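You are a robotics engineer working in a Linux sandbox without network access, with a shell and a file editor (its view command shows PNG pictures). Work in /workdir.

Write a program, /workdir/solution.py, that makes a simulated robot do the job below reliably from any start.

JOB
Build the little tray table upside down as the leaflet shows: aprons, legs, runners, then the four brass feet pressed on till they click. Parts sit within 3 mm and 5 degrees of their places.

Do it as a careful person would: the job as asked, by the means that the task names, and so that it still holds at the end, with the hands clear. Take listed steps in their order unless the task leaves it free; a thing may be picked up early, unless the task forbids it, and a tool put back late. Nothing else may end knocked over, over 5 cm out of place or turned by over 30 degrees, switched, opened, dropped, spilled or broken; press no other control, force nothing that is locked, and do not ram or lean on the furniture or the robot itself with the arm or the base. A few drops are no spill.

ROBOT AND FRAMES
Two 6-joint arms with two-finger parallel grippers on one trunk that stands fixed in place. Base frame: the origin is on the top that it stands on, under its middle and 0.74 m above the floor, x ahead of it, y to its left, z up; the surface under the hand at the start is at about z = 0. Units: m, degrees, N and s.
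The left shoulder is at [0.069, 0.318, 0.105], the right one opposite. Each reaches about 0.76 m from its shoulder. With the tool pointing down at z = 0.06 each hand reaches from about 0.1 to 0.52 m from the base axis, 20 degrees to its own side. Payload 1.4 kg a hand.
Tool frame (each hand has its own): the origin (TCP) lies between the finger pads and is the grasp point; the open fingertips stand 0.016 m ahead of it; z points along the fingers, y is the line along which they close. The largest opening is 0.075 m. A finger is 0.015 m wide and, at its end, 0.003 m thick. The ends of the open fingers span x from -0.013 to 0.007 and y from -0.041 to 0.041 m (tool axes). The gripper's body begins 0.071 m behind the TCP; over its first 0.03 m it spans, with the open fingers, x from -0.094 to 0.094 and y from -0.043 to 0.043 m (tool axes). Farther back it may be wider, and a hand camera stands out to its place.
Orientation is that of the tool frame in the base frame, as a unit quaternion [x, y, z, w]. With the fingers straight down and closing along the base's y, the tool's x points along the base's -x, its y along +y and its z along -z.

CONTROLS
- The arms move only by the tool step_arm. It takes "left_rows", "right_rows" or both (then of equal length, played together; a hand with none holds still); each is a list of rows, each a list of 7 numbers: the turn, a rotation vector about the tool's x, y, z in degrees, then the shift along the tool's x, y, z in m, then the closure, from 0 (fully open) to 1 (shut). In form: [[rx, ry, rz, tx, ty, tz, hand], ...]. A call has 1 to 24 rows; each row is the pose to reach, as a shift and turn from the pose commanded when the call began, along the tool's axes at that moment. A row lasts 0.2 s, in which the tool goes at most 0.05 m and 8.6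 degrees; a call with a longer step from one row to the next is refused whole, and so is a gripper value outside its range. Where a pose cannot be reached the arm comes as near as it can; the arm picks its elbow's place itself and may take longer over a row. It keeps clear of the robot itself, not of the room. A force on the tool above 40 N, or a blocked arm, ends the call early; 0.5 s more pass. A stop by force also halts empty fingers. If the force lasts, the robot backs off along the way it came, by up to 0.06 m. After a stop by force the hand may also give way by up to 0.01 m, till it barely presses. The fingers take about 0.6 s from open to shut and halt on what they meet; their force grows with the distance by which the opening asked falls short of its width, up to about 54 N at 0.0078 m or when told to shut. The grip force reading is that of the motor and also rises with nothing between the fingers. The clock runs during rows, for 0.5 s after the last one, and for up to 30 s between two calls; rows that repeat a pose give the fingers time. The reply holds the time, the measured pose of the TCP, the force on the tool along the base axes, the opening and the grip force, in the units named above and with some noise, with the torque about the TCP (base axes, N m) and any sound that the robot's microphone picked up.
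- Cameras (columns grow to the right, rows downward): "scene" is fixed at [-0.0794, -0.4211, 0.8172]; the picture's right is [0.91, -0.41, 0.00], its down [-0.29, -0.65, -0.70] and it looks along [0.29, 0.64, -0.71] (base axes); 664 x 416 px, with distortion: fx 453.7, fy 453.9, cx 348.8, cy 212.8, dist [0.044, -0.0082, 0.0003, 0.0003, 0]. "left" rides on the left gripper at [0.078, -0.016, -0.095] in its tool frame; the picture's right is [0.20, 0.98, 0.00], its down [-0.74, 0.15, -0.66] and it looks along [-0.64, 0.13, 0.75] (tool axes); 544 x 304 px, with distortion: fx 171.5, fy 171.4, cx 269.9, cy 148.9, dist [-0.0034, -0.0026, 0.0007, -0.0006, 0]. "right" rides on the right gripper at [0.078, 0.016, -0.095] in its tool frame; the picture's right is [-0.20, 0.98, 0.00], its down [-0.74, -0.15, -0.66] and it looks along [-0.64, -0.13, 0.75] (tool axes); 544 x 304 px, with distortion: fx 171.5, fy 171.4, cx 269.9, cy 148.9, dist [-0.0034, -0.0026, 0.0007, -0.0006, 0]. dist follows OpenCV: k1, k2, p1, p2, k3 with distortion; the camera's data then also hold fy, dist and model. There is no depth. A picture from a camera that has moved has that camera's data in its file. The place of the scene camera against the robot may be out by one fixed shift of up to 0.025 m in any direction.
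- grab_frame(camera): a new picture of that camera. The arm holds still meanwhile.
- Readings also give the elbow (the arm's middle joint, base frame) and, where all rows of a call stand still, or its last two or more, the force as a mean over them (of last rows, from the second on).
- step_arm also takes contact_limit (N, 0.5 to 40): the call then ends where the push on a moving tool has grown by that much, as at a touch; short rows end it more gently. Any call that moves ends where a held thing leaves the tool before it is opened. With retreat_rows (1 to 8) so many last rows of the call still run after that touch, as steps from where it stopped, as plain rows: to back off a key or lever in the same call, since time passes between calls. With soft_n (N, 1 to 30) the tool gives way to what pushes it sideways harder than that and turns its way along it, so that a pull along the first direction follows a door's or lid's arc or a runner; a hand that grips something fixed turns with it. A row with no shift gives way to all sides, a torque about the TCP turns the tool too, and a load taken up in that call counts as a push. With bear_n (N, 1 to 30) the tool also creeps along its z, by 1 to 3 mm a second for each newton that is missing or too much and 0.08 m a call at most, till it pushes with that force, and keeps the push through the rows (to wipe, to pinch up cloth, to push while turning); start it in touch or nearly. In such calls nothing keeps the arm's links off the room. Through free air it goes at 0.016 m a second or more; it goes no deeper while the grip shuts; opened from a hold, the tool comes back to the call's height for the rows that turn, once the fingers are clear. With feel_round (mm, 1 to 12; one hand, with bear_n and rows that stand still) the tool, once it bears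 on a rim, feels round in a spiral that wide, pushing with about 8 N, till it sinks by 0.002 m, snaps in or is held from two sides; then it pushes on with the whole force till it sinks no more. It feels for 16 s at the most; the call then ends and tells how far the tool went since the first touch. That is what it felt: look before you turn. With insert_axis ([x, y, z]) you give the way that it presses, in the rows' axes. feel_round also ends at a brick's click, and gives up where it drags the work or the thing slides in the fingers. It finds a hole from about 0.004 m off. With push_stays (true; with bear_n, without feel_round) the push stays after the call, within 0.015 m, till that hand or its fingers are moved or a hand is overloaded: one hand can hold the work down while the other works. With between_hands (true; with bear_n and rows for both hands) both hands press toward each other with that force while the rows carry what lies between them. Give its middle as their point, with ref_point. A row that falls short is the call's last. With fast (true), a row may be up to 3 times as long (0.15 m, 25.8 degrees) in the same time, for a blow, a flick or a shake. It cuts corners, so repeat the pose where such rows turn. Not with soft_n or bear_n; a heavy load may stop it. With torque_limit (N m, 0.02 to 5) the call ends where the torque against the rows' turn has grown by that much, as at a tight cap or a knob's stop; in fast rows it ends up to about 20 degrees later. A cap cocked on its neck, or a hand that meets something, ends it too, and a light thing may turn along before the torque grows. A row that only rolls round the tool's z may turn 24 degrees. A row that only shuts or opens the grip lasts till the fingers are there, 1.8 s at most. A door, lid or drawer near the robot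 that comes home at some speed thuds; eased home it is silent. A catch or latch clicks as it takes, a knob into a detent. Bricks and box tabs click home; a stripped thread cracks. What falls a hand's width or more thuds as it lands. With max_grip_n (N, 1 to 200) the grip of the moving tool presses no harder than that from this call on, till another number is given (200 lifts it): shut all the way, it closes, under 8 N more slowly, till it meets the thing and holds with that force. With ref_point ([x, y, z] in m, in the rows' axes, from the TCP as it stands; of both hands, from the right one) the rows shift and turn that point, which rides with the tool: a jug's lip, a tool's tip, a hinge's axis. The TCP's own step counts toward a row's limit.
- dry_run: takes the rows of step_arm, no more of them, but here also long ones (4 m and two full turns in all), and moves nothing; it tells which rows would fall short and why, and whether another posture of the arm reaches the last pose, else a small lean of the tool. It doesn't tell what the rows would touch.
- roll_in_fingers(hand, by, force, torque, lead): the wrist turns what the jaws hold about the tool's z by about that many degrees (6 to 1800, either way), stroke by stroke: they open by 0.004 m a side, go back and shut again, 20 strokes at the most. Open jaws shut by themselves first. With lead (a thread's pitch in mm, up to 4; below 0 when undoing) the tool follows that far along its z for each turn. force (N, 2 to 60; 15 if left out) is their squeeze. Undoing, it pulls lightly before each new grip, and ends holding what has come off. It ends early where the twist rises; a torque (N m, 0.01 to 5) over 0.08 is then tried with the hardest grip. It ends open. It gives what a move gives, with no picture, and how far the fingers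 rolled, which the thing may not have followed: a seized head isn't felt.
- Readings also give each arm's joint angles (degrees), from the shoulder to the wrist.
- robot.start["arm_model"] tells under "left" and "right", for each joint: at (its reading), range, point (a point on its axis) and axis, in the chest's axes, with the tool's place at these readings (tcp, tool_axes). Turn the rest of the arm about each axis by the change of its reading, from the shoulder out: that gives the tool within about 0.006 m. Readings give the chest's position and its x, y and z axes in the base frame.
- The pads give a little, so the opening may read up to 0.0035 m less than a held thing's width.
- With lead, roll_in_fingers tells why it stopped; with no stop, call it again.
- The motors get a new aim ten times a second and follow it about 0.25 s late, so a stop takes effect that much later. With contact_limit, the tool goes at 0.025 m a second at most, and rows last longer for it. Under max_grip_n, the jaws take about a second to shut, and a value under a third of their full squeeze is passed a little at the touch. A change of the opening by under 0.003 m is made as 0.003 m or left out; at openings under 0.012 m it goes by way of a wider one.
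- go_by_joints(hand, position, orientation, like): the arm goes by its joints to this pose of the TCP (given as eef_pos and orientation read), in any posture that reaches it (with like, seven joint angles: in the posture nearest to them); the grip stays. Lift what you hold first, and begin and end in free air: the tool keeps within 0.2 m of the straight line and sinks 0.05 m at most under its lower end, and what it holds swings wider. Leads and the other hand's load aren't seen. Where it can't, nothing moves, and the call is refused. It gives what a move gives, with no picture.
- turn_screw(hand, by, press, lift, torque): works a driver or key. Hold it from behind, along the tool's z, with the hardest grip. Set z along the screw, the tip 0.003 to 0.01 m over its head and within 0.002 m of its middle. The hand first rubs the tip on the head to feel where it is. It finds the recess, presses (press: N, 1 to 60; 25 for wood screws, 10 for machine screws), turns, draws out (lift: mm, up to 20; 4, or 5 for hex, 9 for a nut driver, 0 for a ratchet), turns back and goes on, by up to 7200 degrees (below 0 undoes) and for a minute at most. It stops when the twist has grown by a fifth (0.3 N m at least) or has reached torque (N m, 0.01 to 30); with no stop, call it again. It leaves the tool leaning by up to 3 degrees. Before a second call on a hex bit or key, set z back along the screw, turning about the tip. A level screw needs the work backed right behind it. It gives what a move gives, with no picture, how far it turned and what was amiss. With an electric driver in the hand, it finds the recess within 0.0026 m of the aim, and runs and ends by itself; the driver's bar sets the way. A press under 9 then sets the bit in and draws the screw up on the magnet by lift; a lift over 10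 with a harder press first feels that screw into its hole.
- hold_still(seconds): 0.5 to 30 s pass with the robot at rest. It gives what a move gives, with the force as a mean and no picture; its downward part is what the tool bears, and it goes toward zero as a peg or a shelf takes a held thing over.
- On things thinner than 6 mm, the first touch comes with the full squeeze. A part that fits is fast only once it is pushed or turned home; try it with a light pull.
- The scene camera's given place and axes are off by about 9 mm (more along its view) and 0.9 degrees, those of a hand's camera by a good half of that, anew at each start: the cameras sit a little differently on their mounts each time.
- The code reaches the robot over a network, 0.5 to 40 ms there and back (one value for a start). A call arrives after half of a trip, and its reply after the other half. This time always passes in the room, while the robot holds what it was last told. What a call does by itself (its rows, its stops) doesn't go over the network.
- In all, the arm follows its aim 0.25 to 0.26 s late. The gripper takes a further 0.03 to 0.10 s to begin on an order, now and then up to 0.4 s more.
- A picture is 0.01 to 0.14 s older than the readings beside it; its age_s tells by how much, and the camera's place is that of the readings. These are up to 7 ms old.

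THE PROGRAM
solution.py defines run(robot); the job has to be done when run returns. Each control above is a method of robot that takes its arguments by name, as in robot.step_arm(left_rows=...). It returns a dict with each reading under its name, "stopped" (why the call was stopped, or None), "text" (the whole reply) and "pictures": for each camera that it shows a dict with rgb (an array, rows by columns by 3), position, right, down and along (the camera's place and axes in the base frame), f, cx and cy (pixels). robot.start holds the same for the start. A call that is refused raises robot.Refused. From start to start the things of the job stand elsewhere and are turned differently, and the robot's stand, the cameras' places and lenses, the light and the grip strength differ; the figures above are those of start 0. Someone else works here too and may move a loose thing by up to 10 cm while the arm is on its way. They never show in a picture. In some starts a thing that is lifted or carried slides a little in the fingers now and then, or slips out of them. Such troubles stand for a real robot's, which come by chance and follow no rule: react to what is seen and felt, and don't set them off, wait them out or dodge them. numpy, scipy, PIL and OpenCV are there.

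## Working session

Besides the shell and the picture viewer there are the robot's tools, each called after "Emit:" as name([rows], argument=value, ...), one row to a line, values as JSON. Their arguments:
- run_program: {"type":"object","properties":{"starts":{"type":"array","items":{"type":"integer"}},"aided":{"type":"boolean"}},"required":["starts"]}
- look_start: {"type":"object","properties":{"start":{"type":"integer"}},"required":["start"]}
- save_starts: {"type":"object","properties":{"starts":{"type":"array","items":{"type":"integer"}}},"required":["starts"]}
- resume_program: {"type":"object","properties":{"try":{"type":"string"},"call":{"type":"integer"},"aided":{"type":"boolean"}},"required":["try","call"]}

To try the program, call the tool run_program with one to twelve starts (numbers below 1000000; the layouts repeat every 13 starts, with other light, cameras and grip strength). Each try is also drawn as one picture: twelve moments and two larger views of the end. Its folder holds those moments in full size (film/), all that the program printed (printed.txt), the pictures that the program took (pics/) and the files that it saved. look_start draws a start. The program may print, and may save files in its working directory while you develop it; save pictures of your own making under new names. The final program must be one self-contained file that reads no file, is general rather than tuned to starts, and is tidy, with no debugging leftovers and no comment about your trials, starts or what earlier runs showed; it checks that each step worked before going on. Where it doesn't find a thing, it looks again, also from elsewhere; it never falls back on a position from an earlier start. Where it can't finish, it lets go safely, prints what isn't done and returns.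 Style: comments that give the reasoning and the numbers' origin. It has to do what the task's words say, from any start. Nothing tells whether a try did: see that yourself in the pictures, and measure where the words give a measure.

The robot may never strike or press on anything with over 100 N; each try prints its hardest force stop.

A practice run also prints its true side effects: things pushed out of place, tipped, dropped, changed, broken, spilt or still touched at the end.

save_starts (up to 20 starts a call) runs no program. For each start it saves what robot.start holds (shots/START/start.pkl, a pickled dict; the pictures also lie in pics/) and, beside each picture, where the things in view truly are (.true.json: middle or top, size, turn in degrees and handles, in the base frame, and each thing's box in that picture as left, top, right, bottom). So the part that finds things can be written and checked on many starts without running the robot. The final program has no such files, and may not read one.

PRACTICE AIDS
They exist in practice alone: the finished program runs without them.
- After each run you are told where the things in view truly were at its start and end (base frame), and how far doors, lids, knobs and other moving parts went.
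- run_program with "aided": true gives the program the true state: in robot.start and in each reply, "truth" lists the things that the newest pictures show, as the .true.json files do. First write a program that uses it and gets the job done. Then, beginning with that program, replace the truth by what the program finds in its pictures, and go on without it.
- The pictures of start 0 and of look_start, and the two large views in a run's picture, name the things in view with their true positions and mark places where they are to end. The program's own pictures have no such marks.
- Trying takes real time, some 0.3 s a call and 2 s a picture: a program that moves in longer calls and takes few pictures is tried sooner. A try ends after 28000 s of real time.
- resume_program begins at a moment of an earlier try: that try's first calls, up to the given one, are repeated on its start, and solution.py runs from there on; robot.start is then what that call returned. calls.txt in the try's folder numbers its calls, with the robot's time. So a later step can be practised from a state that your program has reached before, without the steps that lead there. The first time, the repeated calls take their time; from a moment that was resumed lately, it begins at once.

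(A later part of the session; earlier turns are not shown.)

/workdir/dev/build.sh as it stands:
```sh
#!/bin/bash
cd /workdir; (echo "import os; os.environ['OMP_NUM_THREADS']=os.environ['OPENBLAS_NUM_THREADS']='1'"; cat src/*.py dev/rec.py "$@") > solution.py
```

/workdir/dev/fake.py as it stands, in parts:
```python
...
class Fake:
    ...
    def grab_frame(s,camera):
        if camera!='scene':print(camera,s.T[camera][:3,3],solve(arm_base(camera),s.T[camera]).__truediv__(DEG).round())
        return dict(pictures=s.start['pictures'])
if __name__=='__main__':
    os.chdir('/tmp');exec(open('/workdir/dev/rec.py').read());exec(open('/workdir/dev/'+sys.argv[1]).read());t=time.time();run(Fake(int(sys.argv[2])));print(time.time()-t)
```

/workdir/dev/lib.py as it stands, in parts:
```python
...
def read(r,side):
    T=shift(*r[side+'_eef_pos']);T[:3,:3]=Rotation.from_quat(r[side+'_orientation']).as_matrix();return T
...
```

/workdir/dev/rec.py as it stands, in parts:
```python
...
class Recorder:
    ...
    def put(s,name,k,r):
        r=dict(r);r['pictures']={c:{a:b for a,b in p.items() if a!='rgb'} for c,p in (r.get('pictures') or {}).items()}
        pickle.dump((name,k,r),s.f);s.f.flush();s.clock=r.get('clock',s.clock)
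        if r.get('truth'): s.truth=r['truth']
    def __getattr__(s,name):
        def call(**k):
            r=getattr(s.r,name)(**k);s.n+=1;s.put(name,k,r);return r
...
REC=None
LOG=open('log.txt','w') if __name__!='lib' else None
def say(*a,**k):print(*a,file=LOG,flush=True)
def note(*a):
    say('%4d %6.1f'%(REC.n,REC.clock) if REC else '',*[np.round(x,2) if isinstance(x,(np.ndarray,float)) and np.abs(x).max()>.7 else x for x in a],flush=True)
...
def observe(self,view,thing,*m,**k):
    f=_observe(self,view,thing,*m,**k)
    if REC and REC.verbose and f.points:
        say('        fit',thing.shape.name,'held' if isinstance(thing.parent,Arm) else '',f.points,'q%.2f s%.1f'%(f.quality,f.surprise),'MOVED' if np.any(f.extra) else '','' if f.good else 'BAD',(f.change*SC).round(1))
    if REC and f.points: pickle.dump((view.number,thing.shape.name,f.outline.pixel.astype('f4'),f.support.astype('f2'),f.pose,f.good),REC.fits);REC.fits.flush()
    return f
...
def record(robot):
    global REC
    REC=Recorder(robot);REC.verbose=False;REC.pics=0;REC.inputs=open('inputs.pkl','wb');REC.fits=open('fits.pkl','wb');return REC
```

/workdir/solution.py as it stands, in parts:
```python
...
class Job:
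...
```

```bash
cd /workdir; sed -n 270,504p src/h_work.py
```

```text
        return 3 * self.roughness(carry(part.pose @ kind.grasps, tips)).mean(-1)

    def spots(self, kind, count=16):
        """Clear, smooth spots on the bench between the arms, each with the cost of doubting that."""
        x, y, yaw = grid(np.arange(0.1, 0.4, 0.02), np.arange(-0.2, 0.21, 0.04), (0, 90 * DEG)).T
        poses = shift(x, y) @ turn(Z, yaw)
        half = kind.corners[0] + 0.008
        under = carry(poses, grid(np.linspace(-half[X], half[X], 40), np.linspace(-half[Y], half[Y], 7), (0,)))
        doubt = 8 * np.percentile(self.roughness(under), 92, axis=1)
        boxes = self.obstacles(*(arm.held for arm in self.arms))[1:] + [(T, (0.02, 0.02, 0.02)) for T in self.bad_spots]
        clear = clearance(Boxes(boxes), placed(poses, shape_balls(kind.shape))).min(0) > 0.015
        order = np.argsort(doubt + np.hypot(x - 0.15, y) / 0.15)
        return [(poses[k], doubt[k]) for k in order if clear[k]][:count]

    # Picking

    def pick(self, kind, move):
        arm, part = move.arm, move.part
        self.park(self.other(arm))
        arm.grip(kind.opening)
        self.scene.filter.loosen(part, spread((0, 0, 0.7), (2, 2, 1.5)))
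        self.check(self.look_from_aside(arm, part, part.pose @ move.grasp), part)
        self.travel(arm, arm.joints_for(arm.leaning(shift(z=0.08 if kind.shape is LEG else 0.05) @ part.pose @ move.grasp)))
        arm.go(arm.leaning(shift(z=0.032) @ part.pose @ move.grasp), settle=True)
        self.check(self.look(arm), part)
        arm.learn_lag()
        for _ in range(2):
            arm.go(part.pose @ move.grasp, settle=True)
            self.scene.observe(self.look(arm), part, NUDGE, quality=0.3)
            miss = arm.pose[:3, 3] - (part.pose @ move.grasp)[:3, 3]
            note("at part", miss / MM)
            if miss[Z] > 0.004:
                raise Trouble(f"something is in the fingers' way at a {kind.shape.name}")
            arm.learn_lag()
            if norm(miss) < 0.0012:
                break
        arm.grip(0)
        if abs(arm.width - kind.thickness + 0.001) > 0.003:     # the pads give by about 1 mm
            arm.grip(kind.opening)
            raise Lost(f"the fingers missed a {kind.shape.name}")
        self.take_over(arm, part, move.grasp)
        self.rise(arm, 0.04)
        self.look(arm, measure_held=True)

    def take_over(self, arm, part, grasp):
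        """The pads centre the part and square it up; a round one keeps its turn."""
        self.scene.attach(part, arm)
        arm.held, self.regrasp = part, False
        pads, kept = self.pads(arm), np.diag([0, 1, part.shape in (LEG, FOOT), 1, 0, 1])
        into = adjoint(inv(part.local) @ pads)
        part.local = pads @ delta(kept @ twist(inv(pads) @ part.local @ grasp @ pads)) @ inv(grasp @ pads)
        self.scene.attach(part, arm, into @ kept @ np.linalg.inv(into),
                          into @ spread((0.4, 0.15, 0.45), (0.3, 0.4, 0.3)) @ into.T)

    # Putting in

    def offset(self, part, place):
        """The part's pose as seen from its place."""
        return inv(self.top.pose @ place) @ part.pose

    def corner_offsets(self, kind, part, place):
        return carry(self.offset(part, place), kind.corners) - kind.corners

    def seated(self, kind, part):
        """Whether a part is at a free place of its kind, within what the job allows."""
        for place, like in itertools.product(self.free_places(kind), kind.turns):
            change = twist(self.offset(part, place @ like))
            if norm(change[:3]) < 4.5 * DEG and norm(change[3:]) < 0.003:
                return self.corner_offsets(kind, part, place @ like)[:, Z].max() < 0.0045
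        return False

    def over(self, arm, place, height):
        return self.top.pose @ place @ shift(z=height) @ inv(arm.held.local)

    def sight_place(self, arm, kind, place, measure_held=False):
        """Look at a place.  Gives it as it truly is: for runners and feet, moved along with the legs' pegs."""
        view = self.look(arm, measure_held)
        if view.top_fit.points > 40 and not view.top_fit.good and view.top_fit.quality < 0.5:
            raise Lost("the top isn't where it was")
        leans = []
        for leg in self.parts(LEG, self.top) if kind.shape in (RUNNER, FOOT) else ():
            if (np.abs((inv(place) @ leg.local)[:2, 3]) < kind.corners[0, :2]).all():
                self.scene.filter.loosen(leg, LEAN)
                self.scene.observe(view, leg, 16 * LEAN)
                peg = (leg.local @ shift(z=LEG_HEIGHT))[:2, 3]
                leans.append(np.clip(peg - np.sign(peg) * (LEG_X, LEG_Y), -0.004, 0.004))
                note("peg", leans[-1] / MM)
        return shift(*np.mean(leans or [(0, 0)], 0)) @ place

    def lower(self, arm, kind, place, heights, sway=0.0):
        """Down through these heights with a shake, swaying and twisting by so much.  Gives the height reached."""
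        k = np.arange(len(heights))
        sways = shift(sway * np.cos(k), sway * np.sin(k)) @ turn(Z, sway / kind.corners[0, X] * np.sin(0.7 * k))
        aims = np.array([arm.joints_for(self.over(arm, place @ T, height)) for T, height in zip(sways, heights)])
        aims += arm.shake(aims[0]) * 1.5 * (-1.0) ** k[:, None]
        arm.play(np.vstack([aims, arm.joints_for(self.over(arm, place, heights[-1]))]))
        note("lowered", twist(self.offset(arm.held, place)) * SC)
        return self.offset(arm.held, place)[Z, 3]

    def insert(self, kind, move):
        arm, part = move.arm, move.part
        self.park(self.other(arm))
        self.travel(arm, arm.joints_for(arm.leaning(self.over(arm, move.goal, kind.entry + 0.025))))
        place = self.sight_place(arm, kind, move.goal, measure_held=kind.shape is not LEG)
        level, arm.snapped = kind.entry, False
        # If it sticks, it is tried on a widening spiral, and turned either way by its play.
        for attempt, play in enumerate((0, 0, 1, -1, 0, 1, -1, 2, -2, 0)):
            radius = 0.0009 * np.sqrt(max(attempt - 1, 0))
            aside = (shift(radius * np.cos(2.4 * attempt), radius * np.sin(2.4 * attempt))
                     @ turn(Z, play * 0.0006 / kind.corners[0, X]))
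            for _ in range(3):
                arm.go(self.over(arm, place @ aside, level + HOVER), settle=True)
                place = self.sight_place(arm, kind, move.goal)
                arm.learn_lag()
                note("seen", attempt, twist(self.offset(part, place @ aside)) * SC)
                if norm(self.corner_offsets(kind, part, place @ aside)[:, :2]).max() < 0.0012:
                    break
            heights = np.linspace(level + HOVER, level - 0.005, 12)
            if self.lower(arm, kind, place @ aside, heights, 0.0007 * (attempt > 0)) < level - 0.002:
                self.lower(arm, kind, place, np.linspace(level - 0.005, -0.004, 6 + int(level / 0.003)))
            self.look(arm)
            height = self.corner_offsets(kind, part, place)[:, Z].max()
            note("down", twist(self.offset(part, place)) * SC, height / MM)
            if kind.shape is FOOT:
                if height < level - 0.003 and self.press_home(arm, place):
                    break
            elif height < 0.0035:
                break
            level = GROOVE_DEPTH if kind.shape is LEG and height < 0.02 else kind.entry
        else:
            raise Trouble(f"a {kind.shape.name} won't go in")
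        if kind.shape is FOOT:      # the click says more than the pictures
            self.scene.attach(part, self.top)
            part.local = place
            self.let_go(arm, kind)
        else:
            self.scene.attach(part, None, cov=spread(0.7, 0.7))
            self.let_go(arm, kind)
            fit = self.check(self.look_from_aside(arm, part, move.tools[-1]), part, spread(2, 3))
            note("released", twist(self.offset(part, place)) * SC, self.seated(kind, part))
            if not self.seated(kind, part):
                raise Trouble(f"a {kind.shape.name} isn't seated")
            self.scene.attach(part, self.top)
        self.setbacks = 0

    def press_home(self, arm, place):
        """Press a foot ever harder till it clicks; that takes 12 to 18 N, and the robot stops at 40."""
        for newtons in (10, 15, 20, 25, 30):
            if not arm.snapped:
                with contextlib.suppress(Trouble):
                    arm.press(self.over(arm, place, -0.001), (self.top.pose @ place)[:3, 3], newtons)
                note("press", newtons, twist(self.offset(arm.held, place)) * SC, arm.reply[arm.side + "_ft_force"], arm.snapped)
        return arm.snapped

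    def put_down(self, kind, move):
        arm, part = move.arm, move.part
        self.park(self.other(arm))
        self.travel(arm, arm.joints_for(arm.leaning(shift(z=0.04) @ move.goal @ inv(part.local))))
        self.look(arm)
        # The bench and a tray's floor will do, but not a rim or a rack, which are 15 mm high.
        for height, stride in ((0.006, 0.005), (-0.003, 0.002)):
            arm.go(shift(z=height) @ move.goal @ inv(part.local), stride, settle=height < 0)
            note("put", twist(inv(move.goal) @ part.pose) * SC)
            if part.pose[Z, 3] > max(height + 0.005, 0.008):
                self.bad_spots.append(move.goal)
                raise Trouble("something is in the way on the bench")
        self.scene.attach(part, None, cov=spread(0.7, 0.7))
        self.let_go(arm, kind)

    def let_go(self, arm, kind):
        """Take the push off, open, and rise."""
        arm.held = None
        arm.glide([arm.q])
        arm.grip(kind.opening)
        self.rise(arm, 0.065 if kind.shape is LEG else 0.03)

    # The whole of it

    def recover(self, trouble):
        """Get the hands clear, and find out how things stand."""
        self.setbacks += 1
        self.regrasp = not isinstance(trouble, Lost) and any(arm.held for arm in self.arms)
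        for arm in self.arms:
            if arm.pose[Z, 3] < 0.2:
                self.rise(arm, 0.05)
            if arm.held and arm.width < 0.004:
                self.scene.remove(arm.held)
                arm.held, self.regrasp = None, False
        self.take_stock()

    def build(self):
        """Work till the table stands, or till one step has failed five times over."""
        self.wake()
        trouble = None
        for _ in range(80):         # about 30 moves are needed
            try:
                if trouble:
                    self.recover(trouble)
                elif self.roughness is None:
                    self.take_stock()
                trouble, kind = None, self.next_kind()
                if kind is None:
                    return
                move = self.choose(kind)
                note("MOVE", kind.shape.name, move.arm.side, "held" if move.arm.held else "", move.part.pose[:3, 3] / MM, move.goal[:3, 3] / MM, move.final, move.cost, twist(inv(tool_pose(0, 0)) @ move.grasp) * SC)
                step = self.pick if not move.arm.held else self.insert if move.final else self.put_down
                step(kind, move)
            except (Trouble, self.robot.Refused) as error:
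                print("Setback:", error)
                note("SETBACK", error)
                trouble = error
                if self.setbacks >= 5:
                    return

    def finish(self):
        """Set down what is still held, take the hands away, and tell what isn't done."""
        for arm in self.arms:
            with contextlib.suppress(Trouble, self.robot.Refused):
                if arm.pose[Z, 3] < 0.2:
                    self.rise(arm, 0.05)
                if arm.held:
                    kind = next(kind for kind in self.kinds if kind.shape is arm.held.shape)
                    self.regrasp = True
                    move = self.choose(kind)
                    if not move.final:
                        self.put_down(kind, move)
                self.park(arm)
        missing = [f"{len(self.free_places(kind))} x {kind.shape.name}" for kind in self.kinds if self.free_places(kind)]
        print("Not fitted: " + ", ".join(missing) if missing else "The table is built.")


def run(robot):
    job = Job(robot)
    job.build()
    job.finish()
```

```bash
cd /workdir; cat dev/lib.py dev/ed.py dev/k1.py dev/show.py; cat > dev/x4.py <<'EOF'
_take=Job.take_stock
def take_stock(self):
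    REC.verbose=False;t=time.process_time()
    try:_take(self)
    finally:
        REC.verbose=True;note('stock cpu %.0f'%(time.process_time()-t),[(t.shape.name[:2],type(t.parent).__name__[0]) for t in self.scene.things])
Job.take_stock=take_stock
_run=run
def run(robot):
    robot=record(robot);t=time.process_time()
    try:_run(robot)
    except Exception:
        traceback.print_exc(file=LOG);traceback.print_exc()
    robot.grab_frame(camera='scene');print('clock',robot.clock,'cpu %.0f'%(time.process_time()-t))
EOF
python - <<'EOF'
s=open('/workdir/dev/rec.py').read()
s=s.replace("        if r.get('truth'): s.truth=r['truth']\n","        if r.get('truth'): s.truth=r['truth']\n        if r.get('heard') or r.get('stopped'):say('%4d %6.1f  !!'%(s.n,s.clock),name,r.get('heard'),r.get('stopped'))\n")
s=s.replace("    if REC and f.points: pickle","    if REC and REC.verbose and f.points: pickle")
open('/workdir/dev/rec.py','w').write(s)
EOF
bash dev/build.sh dev/x4.py; wc -l solution.py; ls runs | tail -20; ls shots
```

```text
import os
os.environ['OMP_NUM_THREADS']=os.environ['OPENBLAS_NUM_THREADS']='1'
import glob,pickle,time,sys
for _f in sorted(glob.glob('/workdir/src/*.py')): exec(compile(open(_f).read(),_f,'exec'))
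np.set_printoptions(precision=4,suppress=True,linewidth=170)
SC=np.r_[[1/DEG]*3,[1e3]*3]
def read(r,side):
    T=shift(*r[side+'_eef_pos']);T[:3,:3]=Rotation.from_quat(r[side+'_orientation']).as_matrix();return T
def sheet(name,ims,cols):
    H=max(i.shape[0] for i in ims);W=max(i.shape[1] for i in ims)
    ims=[cv2.copyMakeBorder(i,0,H-i.shape[0],0,W-i.shape[1],0) for i in ims]
    while len(ims)%cols: ims.append(ims[0]*0)
    cv2.imwrite(name,np.vstack([np.hstack(ims[i:i+cols]) for i in range(0,len(ims),cols)])[...,::-1])
def draw(v,fits,sc=2,text='',mask=True):
    im=cv2.resize(np.clip(v.rgb,0,255).astype(np.uint8),None,fx=sc,fy=sc,interpolation=cv2.INTER_CUBIC)
    if mask: cv2.drawContours(im,cv2.findContours(cv2.resize(v.open,None,fx=sc,fy=sc,interpolation=cv2.INTER_NEAREST),cv2.RETR_LIST,cv2.CHAIN_APPROX_NONE)[0],-1,(0,160,255),1)
    for f in fits:
        if f.points:
            for u,w in zip(f.outline.pixel,f.support): cv2.circle(im,tuple(((u+.5)*sc*16-8).astype(int)),12,(0,255,0) if w>0.3 else (255,0,255),-1,cv2.LINE_AA,4)
    cv2.putText(im,text,(3,16),0,.55,(0,0,0),3);cv2.putText(im,text,(3,16),0,.55,(255,255,0),1)
    return im
def loadlog(run):
    d=f'/workdir/runs/{run}';f=open(d+'/log.pkl','rb');log=[]
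    while True:
        try:log.append(pickle.load(f))
        except EOFError:break
    files=sorted(glob.glob(d+'/pics/*.png'),key=lambda p:int(os.path.basename(p).split('_')[0]));by={}
    for p in files:by.setdefault(os.path.basename(p)[:-4].split('_')[1],[]).append(p)
    for n,k,r in log:
        for c,p in r['pictures'].items():
            if by.get(c):p['file']=by[c].pop(0)
    return log
def withrgb(p): return dict(p,rgb=cv2.imread(p['file'])[...,::-1])
KIND={'tray table top':TOP,'long apron':LONG_APRON,'short apron':SHORT_APRON,'foot runner':RUNNER,'forked leg':LEG,'brass foot':FOOT}
def alltruth(log):
    out=[]
    for n,k,r in log:
        for t in r.get('truth') or []:
            if not any(o['name']==t['name'] and norm(np.subtract(o['centre'],t['centre']))<.004 for o in out):out.append(t)
    return out
def truepose(t,sign=1):
    return shift(*t['centre'])@turn(Z,t['yaw']*DEG)@turn(Y,sign*t.get('tilt',0)*DEG)@shift(z=-t['size'][2]/2)
def survey(run):
    log=loadlog(run);st=log[0][2];arms={s:ArmModel(s,inv(read(st,s))@camera_pose(st['pictures'][s])) for s in SIDES};views=[]
    for n,k,r in log:
        if 'left_eef_pos' in r:last=r
        for s,p in r['pictures'].items():
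            if s!='scene':v=View(withrgb(p),arms[s],last[s+'_width']);v.file=p['file'];views.append(v)
    return log,arms,views
def scatter(x,y,c,title=''):
    im=np.full((520,620,3),255,np.uint8);lo=np.array([min(x),min(y)]);hi=np.array([max(x),max(y)])
    f=lambda a,b:(int(60+(a-lo[0])/(hi[0]-lo[0])*540),int(480-(b-lo[1])/(hi[1]-lo[1])*450))
    for k,(l,h) in enumerate(zip(lo,hi)):
        st=10**np.floor(np.log10((h-l)/4));st*=1 if (h-l)/st<10 else 2 if (h-l)/st<20 else 5
        for t in np.arange(np.ceil(l/st),h/st)*st:
            a,b=(f(t,lo[1]),f(t,hi[1])) if k==0 else (f(lo[0],t),f(hi[0],t))
            cv2.line(im,a,b,(220,220,220));cv2.putText(im,'%g'%round(t,4),(a[0]-10,500) if k==0 else (5,a[1]+4),0,.4,(0,0,0))
    for a,b,k in zip(x,y,c):cv2.circle(im,f(a,b),2,[(0,160,0),(255,0,0),(0,0,255),(200,150,0),(200,0,200),(0,180,180),(0,0,0)][int(k)],-1)
    cv2.putText(im,title,(60,18),0,.55,(0,0,0));return im
SHAPES={s.name:s for s in (TOP,LEG,RUNNER,FOOT,LONG_APRON,SHORT_APRON)}
def stream(path):
    f=open(path,'rb')
    while True:
        try:yield pickle.load(f)
        except EOFError:return
class FixedArm:
    def __init__(s,mount):s.side='left';s.nominal_mount=s.m=mount
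    def mount(s):return s.m
def inputs(run,want=lambda d:True):
    log=loadlog(run);P=[p for n,k,r in log if n=='grab_frame' for c,p in r['pictures'].items() if c!='scene'];last=None
    for d in stream(f'../runs/{run}/inputs.pkl'):
        if not want(d):continue
        if last!=d['view']:
            v=View(withrgb(P[d['view']-1]),FixedArm(d['mount']),d['width']);v.mask_gripper();last=d['view'];v.number=last
        d['shape']=SHAPES[d['name']];d['hiders']=Boxes([(np.float64(a),b) for a,b in d['hiders']]);yield v,d
RUNS=lambda p:sorted(os.path.basename(x) for x in glob.glob(f'../runs/{p}*'))
import os;os.chdir('/workdir/src')
def sub(f,a,b):
    f=[x for x in sorted(os.listdir('.')) if x.startswith(f)][0] if '/' not in f else f
    s=open(f).read();assert s.count(a)==1,(f,a,s.count(a));open(f,'w').write(s.replace(a,b))
def between(f,a,b,new):
    f=[x for x in sorted(os.listdir('.')) if x.startswith(f)][0] if '/' not in f else f
    s=open(f).read();assert s.count(a)==1,(f,a,s.count(a));i=s.index(a);j=s.index(b,i) if b else len(s);open(f,'w').write(s[:i]+new+s[j:])
# true places of the mounted parts over time, in the top's frame
from lib import *
def rel(T):
    top=[t for t in T if t['name']=='tray table top']
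    return top
for run in sys.argv[1:]:
    log=loadlog(run);top=None;last={}
    print(run)
    for i,(n,k,r) in enumerate(log):
        if r.get('heard'):print(i,'heard',r['heard'])
        T=r.get('truth') or []
        if n!='grab_frame':continue
        for t in T:
            if t['name']=='tray table top':top=shift(*t['centre'])@turn(Z,t['yaw']*DEG)@shift(z=-.009)
        if top is None:continue
        for t in T:
            if t['name'] in('forked leg','foot runner','brass foot'):
                p=carry(inv(top),np.array([t['centre']]))[0]*1e3
                zz={'forked leg':69.5,'foot runner':113,'brass foot':125.5}[t['name']]
                if abs(abs(p[0])-82)<8 and abs(p[2]-zz)<4 and abs(p[1])<75:
                    key=(t['name'],np.sign(p[0]),np.round(p[1]/66));e=p-(82*key[1],66*key[2],zz)
                    if key not in last or np.abs(e-last[key]).max()>1.1:
                        print(i,key[0],int(key[1]),int(key[2]),e.round(1),t.get('tilt'));last[key]=e
# show.py run pic pic ... [-s scale] [-c crop] : pictures with their fitted points
from lib import *
a=sys.argv[1:];run=a.pop(0);sc=2;crop=None;raw=False;cols=None
if '-s' in a:i=a.index('-s');sc=float(a[i+1]);del a[i:i+2]
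if '-n' in a:i=a.index('-n');cols=int(a[i+1]);del a[i:i+2]
if '-c' in a:i=a.index('-c');crop=list(map(int,a[i+1].split(',')));del a[i:i+2]
if '-r' in a:a.remove('-r');raw=True
log=loadlog(run);P=[p for n,k,r in log if n=='grab_frame' for c,p in r['pictures'].items() if c!='scene']
F=[];f=open(f'../runs/{run}/fits.pkl','rb')
while True:
    try:F.append(pickle.load(f))
    except EOFError:break
ims=[]
for n in map(int,a):
    im=cv2.resize(withrgb(P[n-1])['rgb'],None,fx=sc,fy=sc,interpolation=cv2.INTER_CUBIC)
    for m,name,px,sup,pose,good in F:
        if m==n and not raw:
            for u,w in zip(px,sup):cv2.circle(im,tuple(((u+.5)*sc*16-8).astype(int)),14,((0,255,0) if good else (0,255,255)) if w>0.3 else (255,0,255),-1,cv2.LINE_AA,4)
    if crop:im=im[int(crop[1]*sc):int(crop[3]*sc),int(crop[0]*sc):int(crop[2]*sc)].copy()
    cv2.putText(im,str(n),(3,18),0,.7,(255,255,0),2);ims.append(im)
sheet('../pics/a.png',ims,cols or max(1,int(1900//ims[0].shape[1])))
1925 solution.py
008_start24
009_start13
009_start14
009_start15
009_start22
010_start13
010_start22
011_start13
011_start14
011_start15
011_start18
011_start19
011_start22
012_start19
013_start13
013_start14
013_start15
013_start18
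013_start19
013_start22
0
1
10
11
12
2
3
4
5
6
7
8
9
```

Emit:
run_program(starts=[13,22], aided=true)

```text
start 13: the program ran to its end; ended at 1792 s after 892 calls; force stops 0; side effects: none; picture: runs/014_start13/film.png
truly, at the start (base frame, m): tray table top middle [0.295, 0.228, 0.009], turned -95.0 degrees; long apron middle [0.36, -0.065, 0.021], turned -90.0 degrees; short apron middle [0.458, -0.07, 0.016], turned 81.0 degrees; foot runner middle [0.208, 0.591, 0.019], turned 93.0 degrees; long apron middle [0.405, -0.065, 0.021], turned -90.0 degrees; short apron middle [0.315, -0.065, 0.021], turned -90.0 degrees; foot runner middle [0.214, -0.099, 0.019], turned 106.0 degrees; forked leg middle [0.375, 0.65, 0.064], turned -90.0 degrees; forked leg middle [0.375, 0.58, 0.064], turned -90.0 degrees; forked leg middle [0.375, 0.51, 0.064], turned -90.0 degrees; forked leg middle [0.375, 0.44, 0.064], turned -90.0 degrees; brass foot middle [0.258, 0.63, 0.012], turned -22.0 degrees; brass foot middle [0.325, 0.559, 0.012], turned 100.0 degrees; brass foot middle [0.202, 0.42, 0.012], turned 34.0 degrees; brass foot middle [0.32, 0.44, 0.012], turned -120.0 degrees; patchwork cloth middle [0.329, -0.333, 0.024], its own corners [[0.332, -0.345, 0.006], [0.3, -0.449, 0.006], [0.359, -0.296, 0.031], [0.298, -0.28, 0.014]], 15% lying open
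truly, at the end (base frame, m): tray table top middle [0.295, 0.228, 0.009], turned -95.0 degrees; long apron middle [0.361, 0.222, 0.027], turned -94.0 degrees; short apron middle [0.303, 0.334, 0.027], turned 175.0 degrees; foot runner middle [0.288, 0.146, 0.113], turned -5.0 degrees; long apron middle [0.229, 0.233, 0.027], turned -95.0 degrees; short apron middle [0.287, 0.12, 0.027], turned -4.0 degrees; foot runner middle [0.309, 0.412, 0.024], turned 166.0 degrees; forked leg middle [0.231, 0.38, 0.03], turned -16.0 degrees; forked leg middle [0.354, 0.141, 0.07], turned 85.0 degrees; forked leg middle [0.222, 0.151, 0.07], turned -95.0 degrees; forked leg middle [0.362, 0.357, 0.044], turned 86.0 degrees; brass foot middle [0.376, 0.407, 0.023], turned 130.0 degrees; brass foot middle [0.142, -0.001, 0.007], turned 4.0 degrees; brass foot middle [0.202, 0.42, 0.012], turned 34.0 degrees; brass foot middle [0.32, 0.44, 0.012], turned -120.0 degrees; leg tray middle [0.31, 0.545, 0.012], turned -90.0 degrees
Setback: a foot won't go in
Setback: no leg is in sight
Setback: no leg is in sight
Setback: no leg is in sight
Setback: no leg is in sight
Setback: no leg is in sight
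Not fitted: 2 x leg, 1 x runner, 3 x foot
clock 1762.0 cpu 323

start 22: the program ran to its end; ended at 1026 s after 572 calls; force stops 0; side effects: none; picture: runs/014_start22/film.png
truly, at the start (base frame, m): tray table top middle [0.245, 0.28, 0.009], turned -90.0 degrees; long apron middle [0.317, -0.025, 0.021], turned -92.0 degrees; short apron middle [0.227, -0.022, 0.021], turned -92.0 degrees; foot runner middle [0.121, 0.607, 0.019], turned 166.0 degrees; long apron middle [0.362, -0.027, 0.021], turned -92.0 degrees; short apron middle [0.272, -0.023, 0.021], turned -92.0 degrees; foot runner middle [0.143, -0.07, 0.019], turned 92.0 degrees; forked leg middle [0.31, 0.687, 0.064], turned -88.0 degrees; forked leg middle [0.313, 0.617, 0.064], turned -88.0 degrees; forked leg middle [0.316, 0.547, 0.064], turned -88.0 degrees; forked leg middle [0.319, 0.477, 0.064], turned -88.0 degrees; brass foot middle [0.194, 0.683, 0.012], turned 127.0 degrees; brass foot middle [0.272, 0.561, 0.012], turned 155.0 degrees; brass foot middle [0.276, 0.596, 0.012], turned 174.0 degrees; brass foot middle [0.426, 0.534, 0.007], turned 7.0 degrees; tray table leaflet middle [0.533, 0.223, 0.133], turned -92.0 degrees
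truly, at the end (base frame, m): tray table top middle [0.245, 0.28, 0.009], turned -90.0 degrees; long apron middle [0.311, 0.28, 0.027], turned 90.0 degrees; short apron middle [0.245, 0.172, 0.027], turned 0.0 degrees; foot runner middle [0.245, 0.197, 0.113], turned 180.0 degrees; long apron middle [0.179, 0.281, 0.027], turned -90.0 degrees; short apron middle [0.245, 0.388, 0.027], turned 0.0 degrees; foot runner middle [0.245, 0.363, 0.113], turned 180.0 degrees; forked leg middle [0.179, 0.363, 0.07], turned 90.0 degrees; forked leg middle [0.179, 0.198, 0.07], turned 90.0 degrees; forked leg middle [0.311, 0.198, 0.07], turned 90.0 degrees; forked leg middle [0.311, 0.363, 0.07], turned 90.0 degrees; brass foot middle [0.311, 0.198, 0.126], turned 80.0 degrees; brass foot middle [0.179, 0.198, 0.126], turned -176.0 degrees; brass foot middle [0.311, 0.363, 0.126], turned 129.0 degrees; brass foot middle [0.179, 0.363, 0.126], turned -81.0 degrees; leg tray middle [0.25, 0.579, 0.012], turned -88.0 degrees
Setback: a foot isn't where it was
The table is built.
clock 1026.4 cpu 106
```

```bash
cd /workdir; grep -v "^        fit\|^      pic" runs/014_start13/log.txt | cut -c1-220 | head -230
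```

```text
  53   71.0 found top [294.81 230.21   0.  ] 0.87 0.91 289.53 False
  53   71.0 found basket [ 312. -344.    0.] 1.0 0.5990370249321957 234.38 False
  53   71.0 found leaflet [519.49 231.42   0.  ] 0.6460877244287981 0.5893232486447693 199.18 False
  84  154.3 found runner [214.37 -95.08  12.56] 0.6712588233274648 0.81 90.73 False
  84  154.3 found runner [203.71 593.78  12.03] 0.6072171576352048 0.77 62.23 False
  84  154.3 found long apron [360.39 -62.1    4.64] 0.5255408182120926 0.6729897516683392 45.17 False
  84  154.3 found long apron [405.27 -61.39   4.1 ] 0.5210075597241083 0.6837856519294507 39.63 False
  84  154.3 found short apron [315.52 -61.31   4.5 ] 0.5206684882474938 0.6141534089736841 35.75 False
  84  154.3 found short apron [456.65 -65.83   0.15] 0.4940700359715566 0.6965064451775074 26.34 False
  84  154.3 found leg [373.7  584.31   4.09] 0.7 0.6923071437960178 47.34 False
  84  154.3 found leg [373.25 514.56   4.24] 0.7 0.6806665757880881 43.38 False
  84  154.3 found leg [371.77 656.68   2.94] 0.6968643337750323 0.6793682051671518 39.9 False
  84  154.3 found leg [372.22 444.68   4.45] 0.6454774071772452 0.606193274657802 37.39 False
  84  154.3 found foot [199.94 423.36   4.03] 0.76 0.4889267274658452 18.49 False
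  84  154.3 found foot [317.78 444.48   3.75] 0.88 0.3972313705986068 17.56 False
  84  154.3 found foot [255.13 633.38   4.6 ] 0.84 0.42281248239987285 15.58 False
  84  154.3 found foot [322.42 563.43   3.72] 0.84 0.40337015636306817 15.01 False
  84  154.3 stock cpu 57 [('to', 'N'), ('ba', 'N'), ('le', 'N'), ('ru', 'N'), ('ru', 'N'), ('lo', 'N'), ('lo', 'N'), ('sh', 'N'), ('sh', 'N'), ('fo', 'N'), ('fo', 'N'), ('fo', 'N'), ('fo', 'N'), ('le', 'N'), ('le', 'N'),
  84  154.3 MOVE long apron left  [359.62 -61.6    4.71] [  0. -66.  11.] True 0.92 [  7.85   0.   179.83 -43.39  -0.   -27.96]
  88  191.8 check long apron 196 0.6112804684133258 True 0.8 2976.0
  91  197.8 check long apron 177 0.5056388070105003 True 0.83 2163.0
  93  202.2 at part [-0.27 -0.32  1.  ]
  96  205.1 MOVE long apron left held [359.17 -61.21  44.43] [  0. -66.  11.] True 0.5083901492198138 [  -8.12    0.16 -179.56  -42.54   -0.01  -28.75]
 100  212.9 seen 0 [ 0.39 -0.11  0.16  2.34  1.77  8.66]
 102  216.4 seen 0 [ 0.18  0.13  0.03 -0.54  0.32 10.4 ]
 103  219.7 lowered [-0.22 -0.03 -0.05 -0.05 -0.85  3.17]
 104  222.0 lowered [-0.47  0.04 -0.03 -0.39 -1.02 -0.86]
 105  222.0 down [-0.31 -0.05  0.03  0.09 -0.31 -0.93] -0.82
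 110  227.4 check long apron 103 0.5502541179711263 True 0.8 2890.0
 110  227.4 released [-0.51 -0.32 -0.14  0.2  -0.37 -1.06] True
 110  227.4 MOVE long apron left  [404.62 -60.95   4.17] [ 0. 66. 11.] True 1.55 [ 15.69   0.   179.32 -44.78  -0.   -28.3 ]
 113  231.0 check long apron 208 0.596625491698018 True 0.79 3095.0
 116  236.9 check long apron 177 0.42253976400430016 True 0.84 2145.0
 118  241.1 at part [ 0.41 -0.08  1.87]
 120  244.6 at part [-0.0784 -0.1437  0.4211]
 123  247.8 MOVE long apron left held [403.93 -60.96  45.05] [ 0. 66. 11.] True 1.0 [ -15.84    0.29 -179.25  -44.51    0.03  -28.36]
 127  254.6 seen 0 [ 0.47 -0.29  0.13  1.33  1.64  8.73]
 129  258.2 seen 0 [ 0.01 -0.01  0.04 -0.33 -0.34 10.13]
 130  261.5 lowered [-0.37  0.04 -0.1  -0.66 -0.2   1.5 ]
 131  263.8 lowered [-0.28  0.29  0.05 -0.02 -0.99 -0.42]
 132  263.8 down [-0.2592  0.152  -0.1184 -0.1293 -0.2944 -0.3002] -0.01723041737670261
 137  269.2 check long apron 113 0.5262378587739602 True 0.77 3072.0
 137  269.2 released [-0.3342 -0.2212 -0.018   0.2344 -0.3906 -0.3777] True
 137  269.2 MOVE short apron left  [313.91 -61.34   4.68] [-108.    0.   11.] True 0.96 [  7.85   0.   179.83  -1.39  -0.   -27.96]
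 140  273.6 check short apron 166 0.5160494402800797 True 0.72 2524.0
 143  279.6 check short apron 127 0.4767751631262516 True 0.81 1839.0
 145  283.7 at part [-0.2767  0.4292  0.0295]
 148  286.9 MOVE short apron left held [314.56 -62.4   46.25] [-108.    0.   11.] True 0.6853269695983042 [  -7.98   -0.28 -179.78   -1.65    0.02  -27.97]
 152  293.9 seen 0 [ 0.02 -0.25  0.21  0.73 -0.72  9.45]
 153  297.2 lowered [-0.04 -0.02 -0.22 -0.31  0.09  2.2 ]
 154  299.6 lowered [ 0.07  0.1  -0.1  -0.58  0.22 -0.99]
 155  299.6 down [-0.    0.02  0.02 -0.59 -0.07 -0.88] -0.86
 160  305.0 check short apron 94 0.5714842379172802 True 0.5558461441532258 2324.0
 160  305.0 released [-0.26  0.18  0.13 -0.42  0.16 -0.85] True
 160  305.0 MOVE short apron right  [456.61 -65.79  -0.34] [140. 120.   0.] False 4.43 [  0.    -5.     0.     1.39   0.   -27.96]
 165  317.5 check short apron 166 0.4476348637587194 True 0.6827354463343882 2369.0
 168  323.7 check short apron 101 0.4564432113713157 True 0.84 1692.0
 170  327.9 at part [0.2441 0.2017 0.5423]
 173  330.9 MOVE short apron right held [456.66 -64.98  39.47] [140. 120.   0.] False 4.01 [ -0.03  -5.05  -0.03   1.39  -0.15 -28.26]
 176  338.3 put [ 0.16 -0.25  0.1   0.17 -0.02  8.22]
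 177  342.5 put [ 0.09 -0.34 -0.06  0.89  0.04 -0.9 ]
 180  345.7 MOVE short apron left  [139.96 120.89  -0.9 ] [108.   0.  11.] True 1.22 [  15.69    0.   -179.32    2.78    0.    -28.3 ]
 186  359.6 check short apron 166 0.5561233572337583 True 0.6501053939021233 1930.0
 189  365.7 check short apron 124 0.44296261278036536 True 0.676305545783191 1609.0
 191  370.1 at part [-0.69  1.05 -0.09]
 193  373.7 at part [-0.1282  0.1446 -0.2243]
 196  376.4 MOVE short apron left held [140.37 121.92  37.4 ] [108.   0.  11.] True 0.83 [  16.13    0.05 -179.26    2.88   -0.08  -27.96]
 201  386.3 seen 0 [ 0.01 -0.13  0.19  0.06 -0.09  9.72]
 202  389.6 lowered [-0.15  0.01 -0.16  0.64  0.09  1.01]
 203  392.0 lowered [-0.1448  0.1245 -0.2761  0.0961 -0.0393 -0.6856]
 204  392.0 down [-0.1338  0.1327 -0.2089 -0.1001  0.2423 -0.6735] -0.5300802622573063
 209  397.3 check short apron 112 0.5876385801450724 True 0.6794576777615556 2011.0
 209  397.3 released [-0.    0.26 -0.11  0.02  0.   -0.9 ] True
 209  397.3 MOVE leg left  [372.55 444.68   4.9 ] [ 82. -66.  11.] True 0.12811035240103585 [   7.85    0.   -179.83   -0.      0.    -73.5 ]
 212  403.0 check leg 131 0.5126508790155243 True 0.693602048433744 1039.0
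 215  409.5 check leg 134 0.5028102459669758 True 0.72 1781.0
 217  413.9 at part [-0.4391  0.2377 -0.4067]
 220  416.4 MOVE leg left held [372.71 444.34  41.7 ] [ 82. -66.  11.] True 0.05711277921161619 [ -8.07   0.25 179.81  -0.27   0.11 -72.99]
 225  426.1 seen 0 [ 0.14 -0.09  0.21  0.55  1.02 34.5 ]
 227  429.6 seen 0 [ 0.33 -0.06 -0.11  0.28  0.46 34.12]
 228  433.0 lowered [-0.09 -0.01 -0.2  -0.99 -1.7  27.24]
 229  436.9 lowered [-0.89 -0.21 -0.24 -0.23 -1.78  5.61]
 230  436.9 down [-0.71 -0.26 -0.32 -0.07 -0.96  5.88] 6.07
 232  440.7 seen 1 [-0.11 -0.02  0.24  1.1  -0.4  10.34]
 234  444.4 seen 1 [ 0.05 -0.03  0.06 -0.63 -0.45  9.65]
 235  447.8 lowered [-0.4  -0.04 -0.22 -0.52 -1.73  6.06]
 236  447.8 down [-0.3  -0.17  0.02  0.41 -0.71  6.37] 6.46
 238  451.5 seen 2 [ 0.13  0.   -0.35  0.15  0.73 10.11]
 239  454.9 lowered [-0.05 -0.23 -0.19  0.45 -0.08  5.84]
 240  454.9 down [ 0.09 -0.33  2.93  1.17 -0.03  6.18] 6.26
 242  458.9 seen 3 [-0.5  -1.58  1.05  2.99 -1.52  9.48]
 244  462.4 seen 3 [-0.46 -0.04  0.87  0.88 -1.65 11.14]
 246  465.9 seen 3 [-0.47 -0.16  0.75  0.94 -1.66 11.24]
 247  469.3 lowered [-0.26  0.02  0.15 -0.07 -1.45  1.53]
 248  471.7 lowered [-0.25  0.04 -0.3  -0.08 -1.1  -1.58]
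 249  471.7 down [-0.13 -0.09 -0.38 -0.01 -0.15 -1.22] -1.18
 254  478.1 check leg 107 0.2834283428765665 False 0.87 1142.0
 254  478.1 released [-0.13 -0.08 -0.38 -0.01 -0.15 -1.22] True
 254  478.1 MOVE leg left  [372.68 514.69   4.73] [-82.  66.  11.] True 0.28681978371751005 [ -7.2    0.95 164.85  -0.     0.   -73.5 ]
 257  481.6 check leg 144 0.5206759006422496 True 0.76 1097.0
 260  488.3 check leg 145 0.570699895513045 True 0.641686389978883 1982.0
 262  492.5 at part [-0.44 -0.26 -0.78]
 265  495.6 MOVE leg left held [372.64 514.43  40.58] [-82.  66.  11.] True 0.17084922199001862 [ -7.2    1.15 165.32   0.41  -0.22 -73.34]
 269  504.4 seen 0 [ 0.12 -0.16  0.2   0.59  0.24 33.81]
 270  507.7 lowered [ 0.03 -0.12  0.05  0.73 -0.17 27.12]
 271  511.6 lowered [-0.25  0.07 -0.11 -0.75 -1.01 -0.63]
 272  511.6 down [-0.13  0.06 -0.05 -0.35 -0.02 -0.72] -0.6866565116990704
 277  518.0 check leg 96 0.2788380023997653 False 0.93 1157.0
 277  518.0 released [-0.13  0.06 -0.06 -0.34 -0.02 -0.72] True
 277  518.0 MOVE leg left  [372.97 584.42   4.86] [-82. -66.  11.] True 0.6048925351029641 [  0.  -10.    0.   -0.    0.  -73.5]
 280  523.3 check leg 172 0.6310924050222961 True 0.6807497342427572 1535.0
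 283  530.0 check leg 138 0.6081275186470919 True 0.8 2505.0
 285  534.3 at part [ 0.63 -0.15 -1.63]
 287  537.9 at part [-0.1692  0.218   0.0724]
 290  540.6 MOVE leg left held [372.78 584.71  45.4 ] [-82. -66.  11.] True 0.03068360764087088 [ -0.17  -9.97   0.2    0.55  -0.16 -73.39]
 295  551.3 seen 0 [-0.36  0.13 -0.    0.08 -1.   33.14]
 296  554.6 lowered [ 0.02  0.11 -0.09 -0.14 -0.13 26.76]
 297  558.6 lowered [ 0.19 -0.36  0.01  1.08  1.09 -0.54]
 298  558.6 down [ 0.07 -0.24  0.02  0.58  0.31 -0.79] -0.74
 303  565.0 check leg 119 0.4823112003728333 True 0.79 1558.0
 303  565.0 released [-0.11 -0.36 -0.09 -0.09  0.72 -0.55] True
 303  565.0 MOVE leg left  [374.31 655.9    3.31] [82. 66. 11.] True 1.36 [-19.6    5.25 148.89  -0.     0.   -73.5 ]
 306  570.2 check leg 145 0.48736582911817716 True 0.74 1605.0
 309  576.9 check leg 163 0.4256543471396744 True 0.6793751041582499 1546.0
 311  581.1 at part [ 0.2744  0.4739 -0.2223]
 314  584.1 MOVE leg left held [372.93 653.79  44.96] [82. 66. 11.] True 0.4121306492791212 [-19.71   4.8  148.81   0.02  -0.02 -72.92]
 319  594.4 seen 0 [-0.07  0.07  0.03 -0.56  1.23 35.03]
 321  597.9 seen 0 [-0.14 -0.1  -0.02  0.4  -0.38 34.79]
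 322  601.3 lowered [ 0.01  0.18 -0.12 -0.23 -0.34 26.87]
 323  605.2 lowered [ 0.6   0.1   0.05  0.22  0.4  -0.73]
 324  605.2 down [ 0.5274  0.2285 -0.1268 -0.1948  0.6229 -0.6424] -0.4972101760075266
 329  611.7 check leg 90 0.12965938957551654 False 0.97 755.0
 329  611.7 released [ 0.528   0.225  -0.1226 -0.1913  0.6136 -0.6516] True
 329  611.7 MOVE runner left  [214.22 -94.75  11.87] [ 82.   0. 107.] True 1.48 [  7.85   0.   179.83 -17.39  -0.   -18.46]
 333  619.5 check runner 209 0.6863449480738297 True 0.91 4042.0
 336  625.5 check runner 173 0.6277262862138323 True 0.84 5956.0
 338  629.9 at part [0.4  0.81 1.54]
 340  633.5 at part [-1.02  1.13 -0.87]
 343  636.5 MOVE runner left held [213.38 -94.54  48.56] [ 82.   0. 107.] True 0.14685563979160568 [  -7.42   -0.08 -179.82  -18.69    0.31  -17.65]
 346  642.1 peg [-1.01  0.67]
 346  642.1 peg [-0.1805  0.1311]
 348  646.1 peg [-1.04  0.67]
 348  646.1 peg [-0.1802  0.1318]
 348  646.1 seen 0 [ 0.04 -0.38 -0.05  0.28  0.54 23.43]
 349  649.5 lowered [-0.2  -0.1   0.09 -0.22 -0.49 15.96]
 350  652.9 lowered [-0.2486  0.6914 -0.2406 -0.2851 -0.4188 -0.1918]
 351  652.9 down [-0.18  0.6  -0.07 -0.11 -0.78 -0.07] 0.89
 356  658.2 check runner 156 0.6243796562491744 True 0.9 3759.0
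 356  658.2 released [-0.77  0.47  0.07 -1.02 -1.03 -0.81] True
 356  658.2 MOVE runner left  [206.01 593.1   12.84] [-82.   0. 107.] True 2.97 [  0.    -5.     0.    17.39   0.   -18.46]
 359  661.9 check runner 177 0.6144557301911587 True 0.87 3726.0
 362  667.9 check runner 188 0.5943410408447364 True 0.87 5646.0
 364  672.1 at part [-0.13  0.84 -0.11]
 367  675.1 MOVE runner left held [204.71 592.24  48.34] [-82.   0. 107.] True 0.15641392700419418 [  0.05  -4.94  -0.16  16.58  -0.18 -18.15]
 370  683.7 peg [ 0.82 -0.9 ]
 370  683.7 peg [-0.2415  0.2211]
 372  687.7 peg [ 0.82 -0.91]
 372  687.7 peg [-0.2381  0.2217]
 372  687.7 seen 0 [ 0.2   0.31  0.27  0.38  0.05 22.86]
 373  691.1 lowered [ 0.15 -0.18 -0.09  1.04  0.73 16.4 ]
 374  694.5 lowered [-0.3  -0.31  0.01  0.3   1.25 -0.51]
 375  694.5 down [-0.3708 -0.2272 -0.0537 -0.1705 -0.5776 -0.2354] 0.19148510791107415
 380  699.8 check runner 144 0.638705833932736 True 0.75 4093.0
 380  699.8 released [ 0.08 -0.26  0.1   0.47 -1.07 -0.49] True
 380  699.8 MOVE foot left  [254.94 633.23   6.18] [ 82.  66. 119.] True 1.29 [ -3.93  -3.93 -89.94  -0.    -1.39 -18.96]
 384  707.6 check foot 44 0.71 True 0.5235441187808388 474.0
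 387  713.6 check foot 44 0.82 True 0.5393061268610585 593.0
 389  717.9 at part [ 0.35 -0.19  0.83]
 392  720.7 MOVE foot left held [255.43 632.26  40.45] [ 82. -66. 119.] True 0.6952801630157217 [ -6.41  -6.42 -89.73   0.06  -2.45 -19.3 ]
 394  725.1 peg [0.79 0.06]
 396  729.1 peg [0.79 0.05]
 396  729.1 seen 0 [-0.18 -0.09  0.27  0.39 -0.52 10.63]
 397  732.4 lowered [-0.1   0.31 -0.02 -0.25  0.62  4.52]
 398  734.9 lowered [ 0.59  0.02 -0.38  0.15 -0.39  2.02]
 399  734.9 down [ 0.56  0.01 -0.24  0.42 -0.39  2.43] 2.52
 400  736.6 press 10 [ 0.06 -0.14 -0.28  0.99 -0.56  0.75] [-1.4, 0.0, 9.9] False
 401  738.1  !! step_arm snap None
 401  738.1 press 15 [-0.39 -0.18 -0.18  0.34 -1.33 -0.37] [-1.5, -1.0, 13.1] True
 404  741.4 MOVE foot left  [322.41 563.15   4.91] [ 82.  66. 119.] True 1.64 [ -0.65  -4.97 -14.99   1.35  -0.36 -18.96]
 407  747.3 check foot 44 0.83 True 0.49389685882381135 488.0
 410  753.2 check foot 44 0.77 True 0.5625545234437201 627.0
 412  757.5 at part [ 0.4471 -0.4398  0.6667]
 415  760.4 MOVE foot left held [322.94 561.67  40.15] [ 82.  66. 119.] True 0.76 [ -0.63  -5.06 -14.69   1.14  -0.38 -19.28]
 417  764.9 peg [-0.79 -0.47]
 419  769.0 peg [-0.4799 -0.4995]
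 419  769.0 seen 0 [-0.15  0.32 -0.32  0.58 -1.44 11.43]
 421  772.6 peg [-0.4044 -0.2763]
 421  772.6 seen 0 [-0.    0.26 -0.1   1.05 -0.05 11.07]
 422  776.1 lowered [ 0.07  0.01  0.16 -0.37  0.1   5.69]
 423  778.6 lowered [ 0.69 -1.57  0.08  1.2   0.23  4.97]
 424  778.6 down [ 0.67 -1.58  0.26  0.79  0.35  5.28] 5.63
 425  780.4 press 10 [ 0.61 -1.26  0.29  1.21  0.85  4.6 ] [-1.9, -0.6, 15.4] False
 426  781.9 press 15 [ 0.51 -1.29  0.17  1.72  1.19  4.29] [-1.0, 0.4, 18.7] False
 427  783.5 press 20 [ 0.1  -0.    0.26 -1.61 -0.71 -3.58] [-1.4, 0.7, 16.3] False
 428  785.0 press 25 [-0.08  0.54  0.25 -1.59 -0.38 -3.8 ] [0.2, -0.1, 21.0] False
 429  786.5 press 30 [-0.42  1.26  0.23 -2.6  -0.35 -6.04] [0.5, -0.2, 24.9] False
 431  790.9 peg [-0.3531 -0.2897]
 431  790.9 seen 1 [ 0.76 -3.04  0.13  2.19  0.36 10.78]
 433  794.7 peg [-0.3533 -0.2925]
 433  794.7 seen 1 [ 0.01 -0.01  0.09  0.41  0.15 11.85]
 434  798.1 lowered [ 0.14 -0.32  0.07 -0.01  0.5   4.15]
 435  800.7 lowered [ 0.11 -0.22  0.07  0.84  0.44 -3.57]
 436  800.7 down [-0.02 -0.14  0.07  0.99  0.09 -3.35] -3.33
 437  802.5 press 10 [-0.17  0.22  0.05  3.18  0.89 -8.94] [0.5, 0.9, -0.3] False
 438  804.0 press 15 [ -0.5    0.12   0.27   4.69   1.06 -14.77] [0.1, -0.3, 0.8] False
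 439  805.5 press 20 [ -0.63   0.55   0.04   6.02   0.86 -19.31] [0.1, 0.0, 0.3] False
 440  807.1 press 25 [ -0.94   1.16  -0.09   6.15   0.52 -25.27] [-1.5, 0.0, -0.1] False
 441  808.6 press 30 [ -1.13   0.99   0.14   7.73   1.18 -30.18] [-0.2, 0.0, -0.2] False
 443  813.0 peg [-0.3451 -0.2855]
 443  813.0 seen 2 [ 0.13 -0.11  0.06  0.17  0.28 12.43]
 444  816.5 lowered [ 0.09 -0.32  0.24  0.85  1.31  4.83]
 445  819.0 lowered [ 0.16 -0.04 -0.07  0.25  0.32 -2.92]
 446  819.0 down [ 0.09 -0.01  0.12  0.29  0.45 -2.85] -2.83
 447  820.8 press 10 [-0.02  0.14  0.01  3.42  1.36 -8.81] [1.4, 0.1, 0.2] False
 448  822.3 press 15 [ -0.31   0.29   0.     4.93   1.66 -14.65] [2.2, -0.4, 0.9] False
 449  823.9 press 20 [ -0.66   0.65  -0.01   4.99   1.37 -20.01] [0.6, 0.8, 0.3] False
 450  825.4 press 25 [ -0.8    0.73  -0.01   7.22   1.87 -24.32] [-0.3, 0.1, 0.0] False
 451  827.0 press 30 [ -1.12   0.98  -0.13   7.52   1.33 -29.77] [-0.8, 0.6, 0.9] False
 453  831.3 peg [-0.3369 -0.2808]
 453  831.3 seen 3 [-0.08  0.01  0.09 -0.22  0.5  11.78]
 454  834.8 lowered [ 0.   -0.18  0.3  -0.45  0.98  3.97]
 455  837.3 lowered [-0.12 -0.25 -0.08  1.1   0.09 -3.3 ]
 456  837.3 down [-0.17 -0.25 -0.02  1.15  0.01 -2.88] -2.82
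 457  839.1 press 10 [-0.45  0.38 -0.01  3.54  1.01 -9.28] [0.3, -1.1, 0.1] False
 458  840.6 press 15 [ -0.38   0.17  -0.24   4.78   0.76 -14.05] [-1.1, 0.3, 0.3] False
 459  842.1 press 20 [ -0.8    0.75  -0.14   5.52   1.03 -18.83] [0.1, 0.4, -0.2] False
 460  843.8 press 25 [ -0.91   0.72  -0.02   6.45   1.4  -24.64] [-2.0, -0.2, -0.9] False
 461  845.4 press 30 [ -1.09   0.89  -0.03   8.15   1.19 -29.26] [1.4, -0.4, 0.4] False
 463  849.7 peg [-0.3317 -0.276 ]
 463  849.7 seen 4 [ 0.08 -0.    0.16  0.9   0.71 12.43]
```

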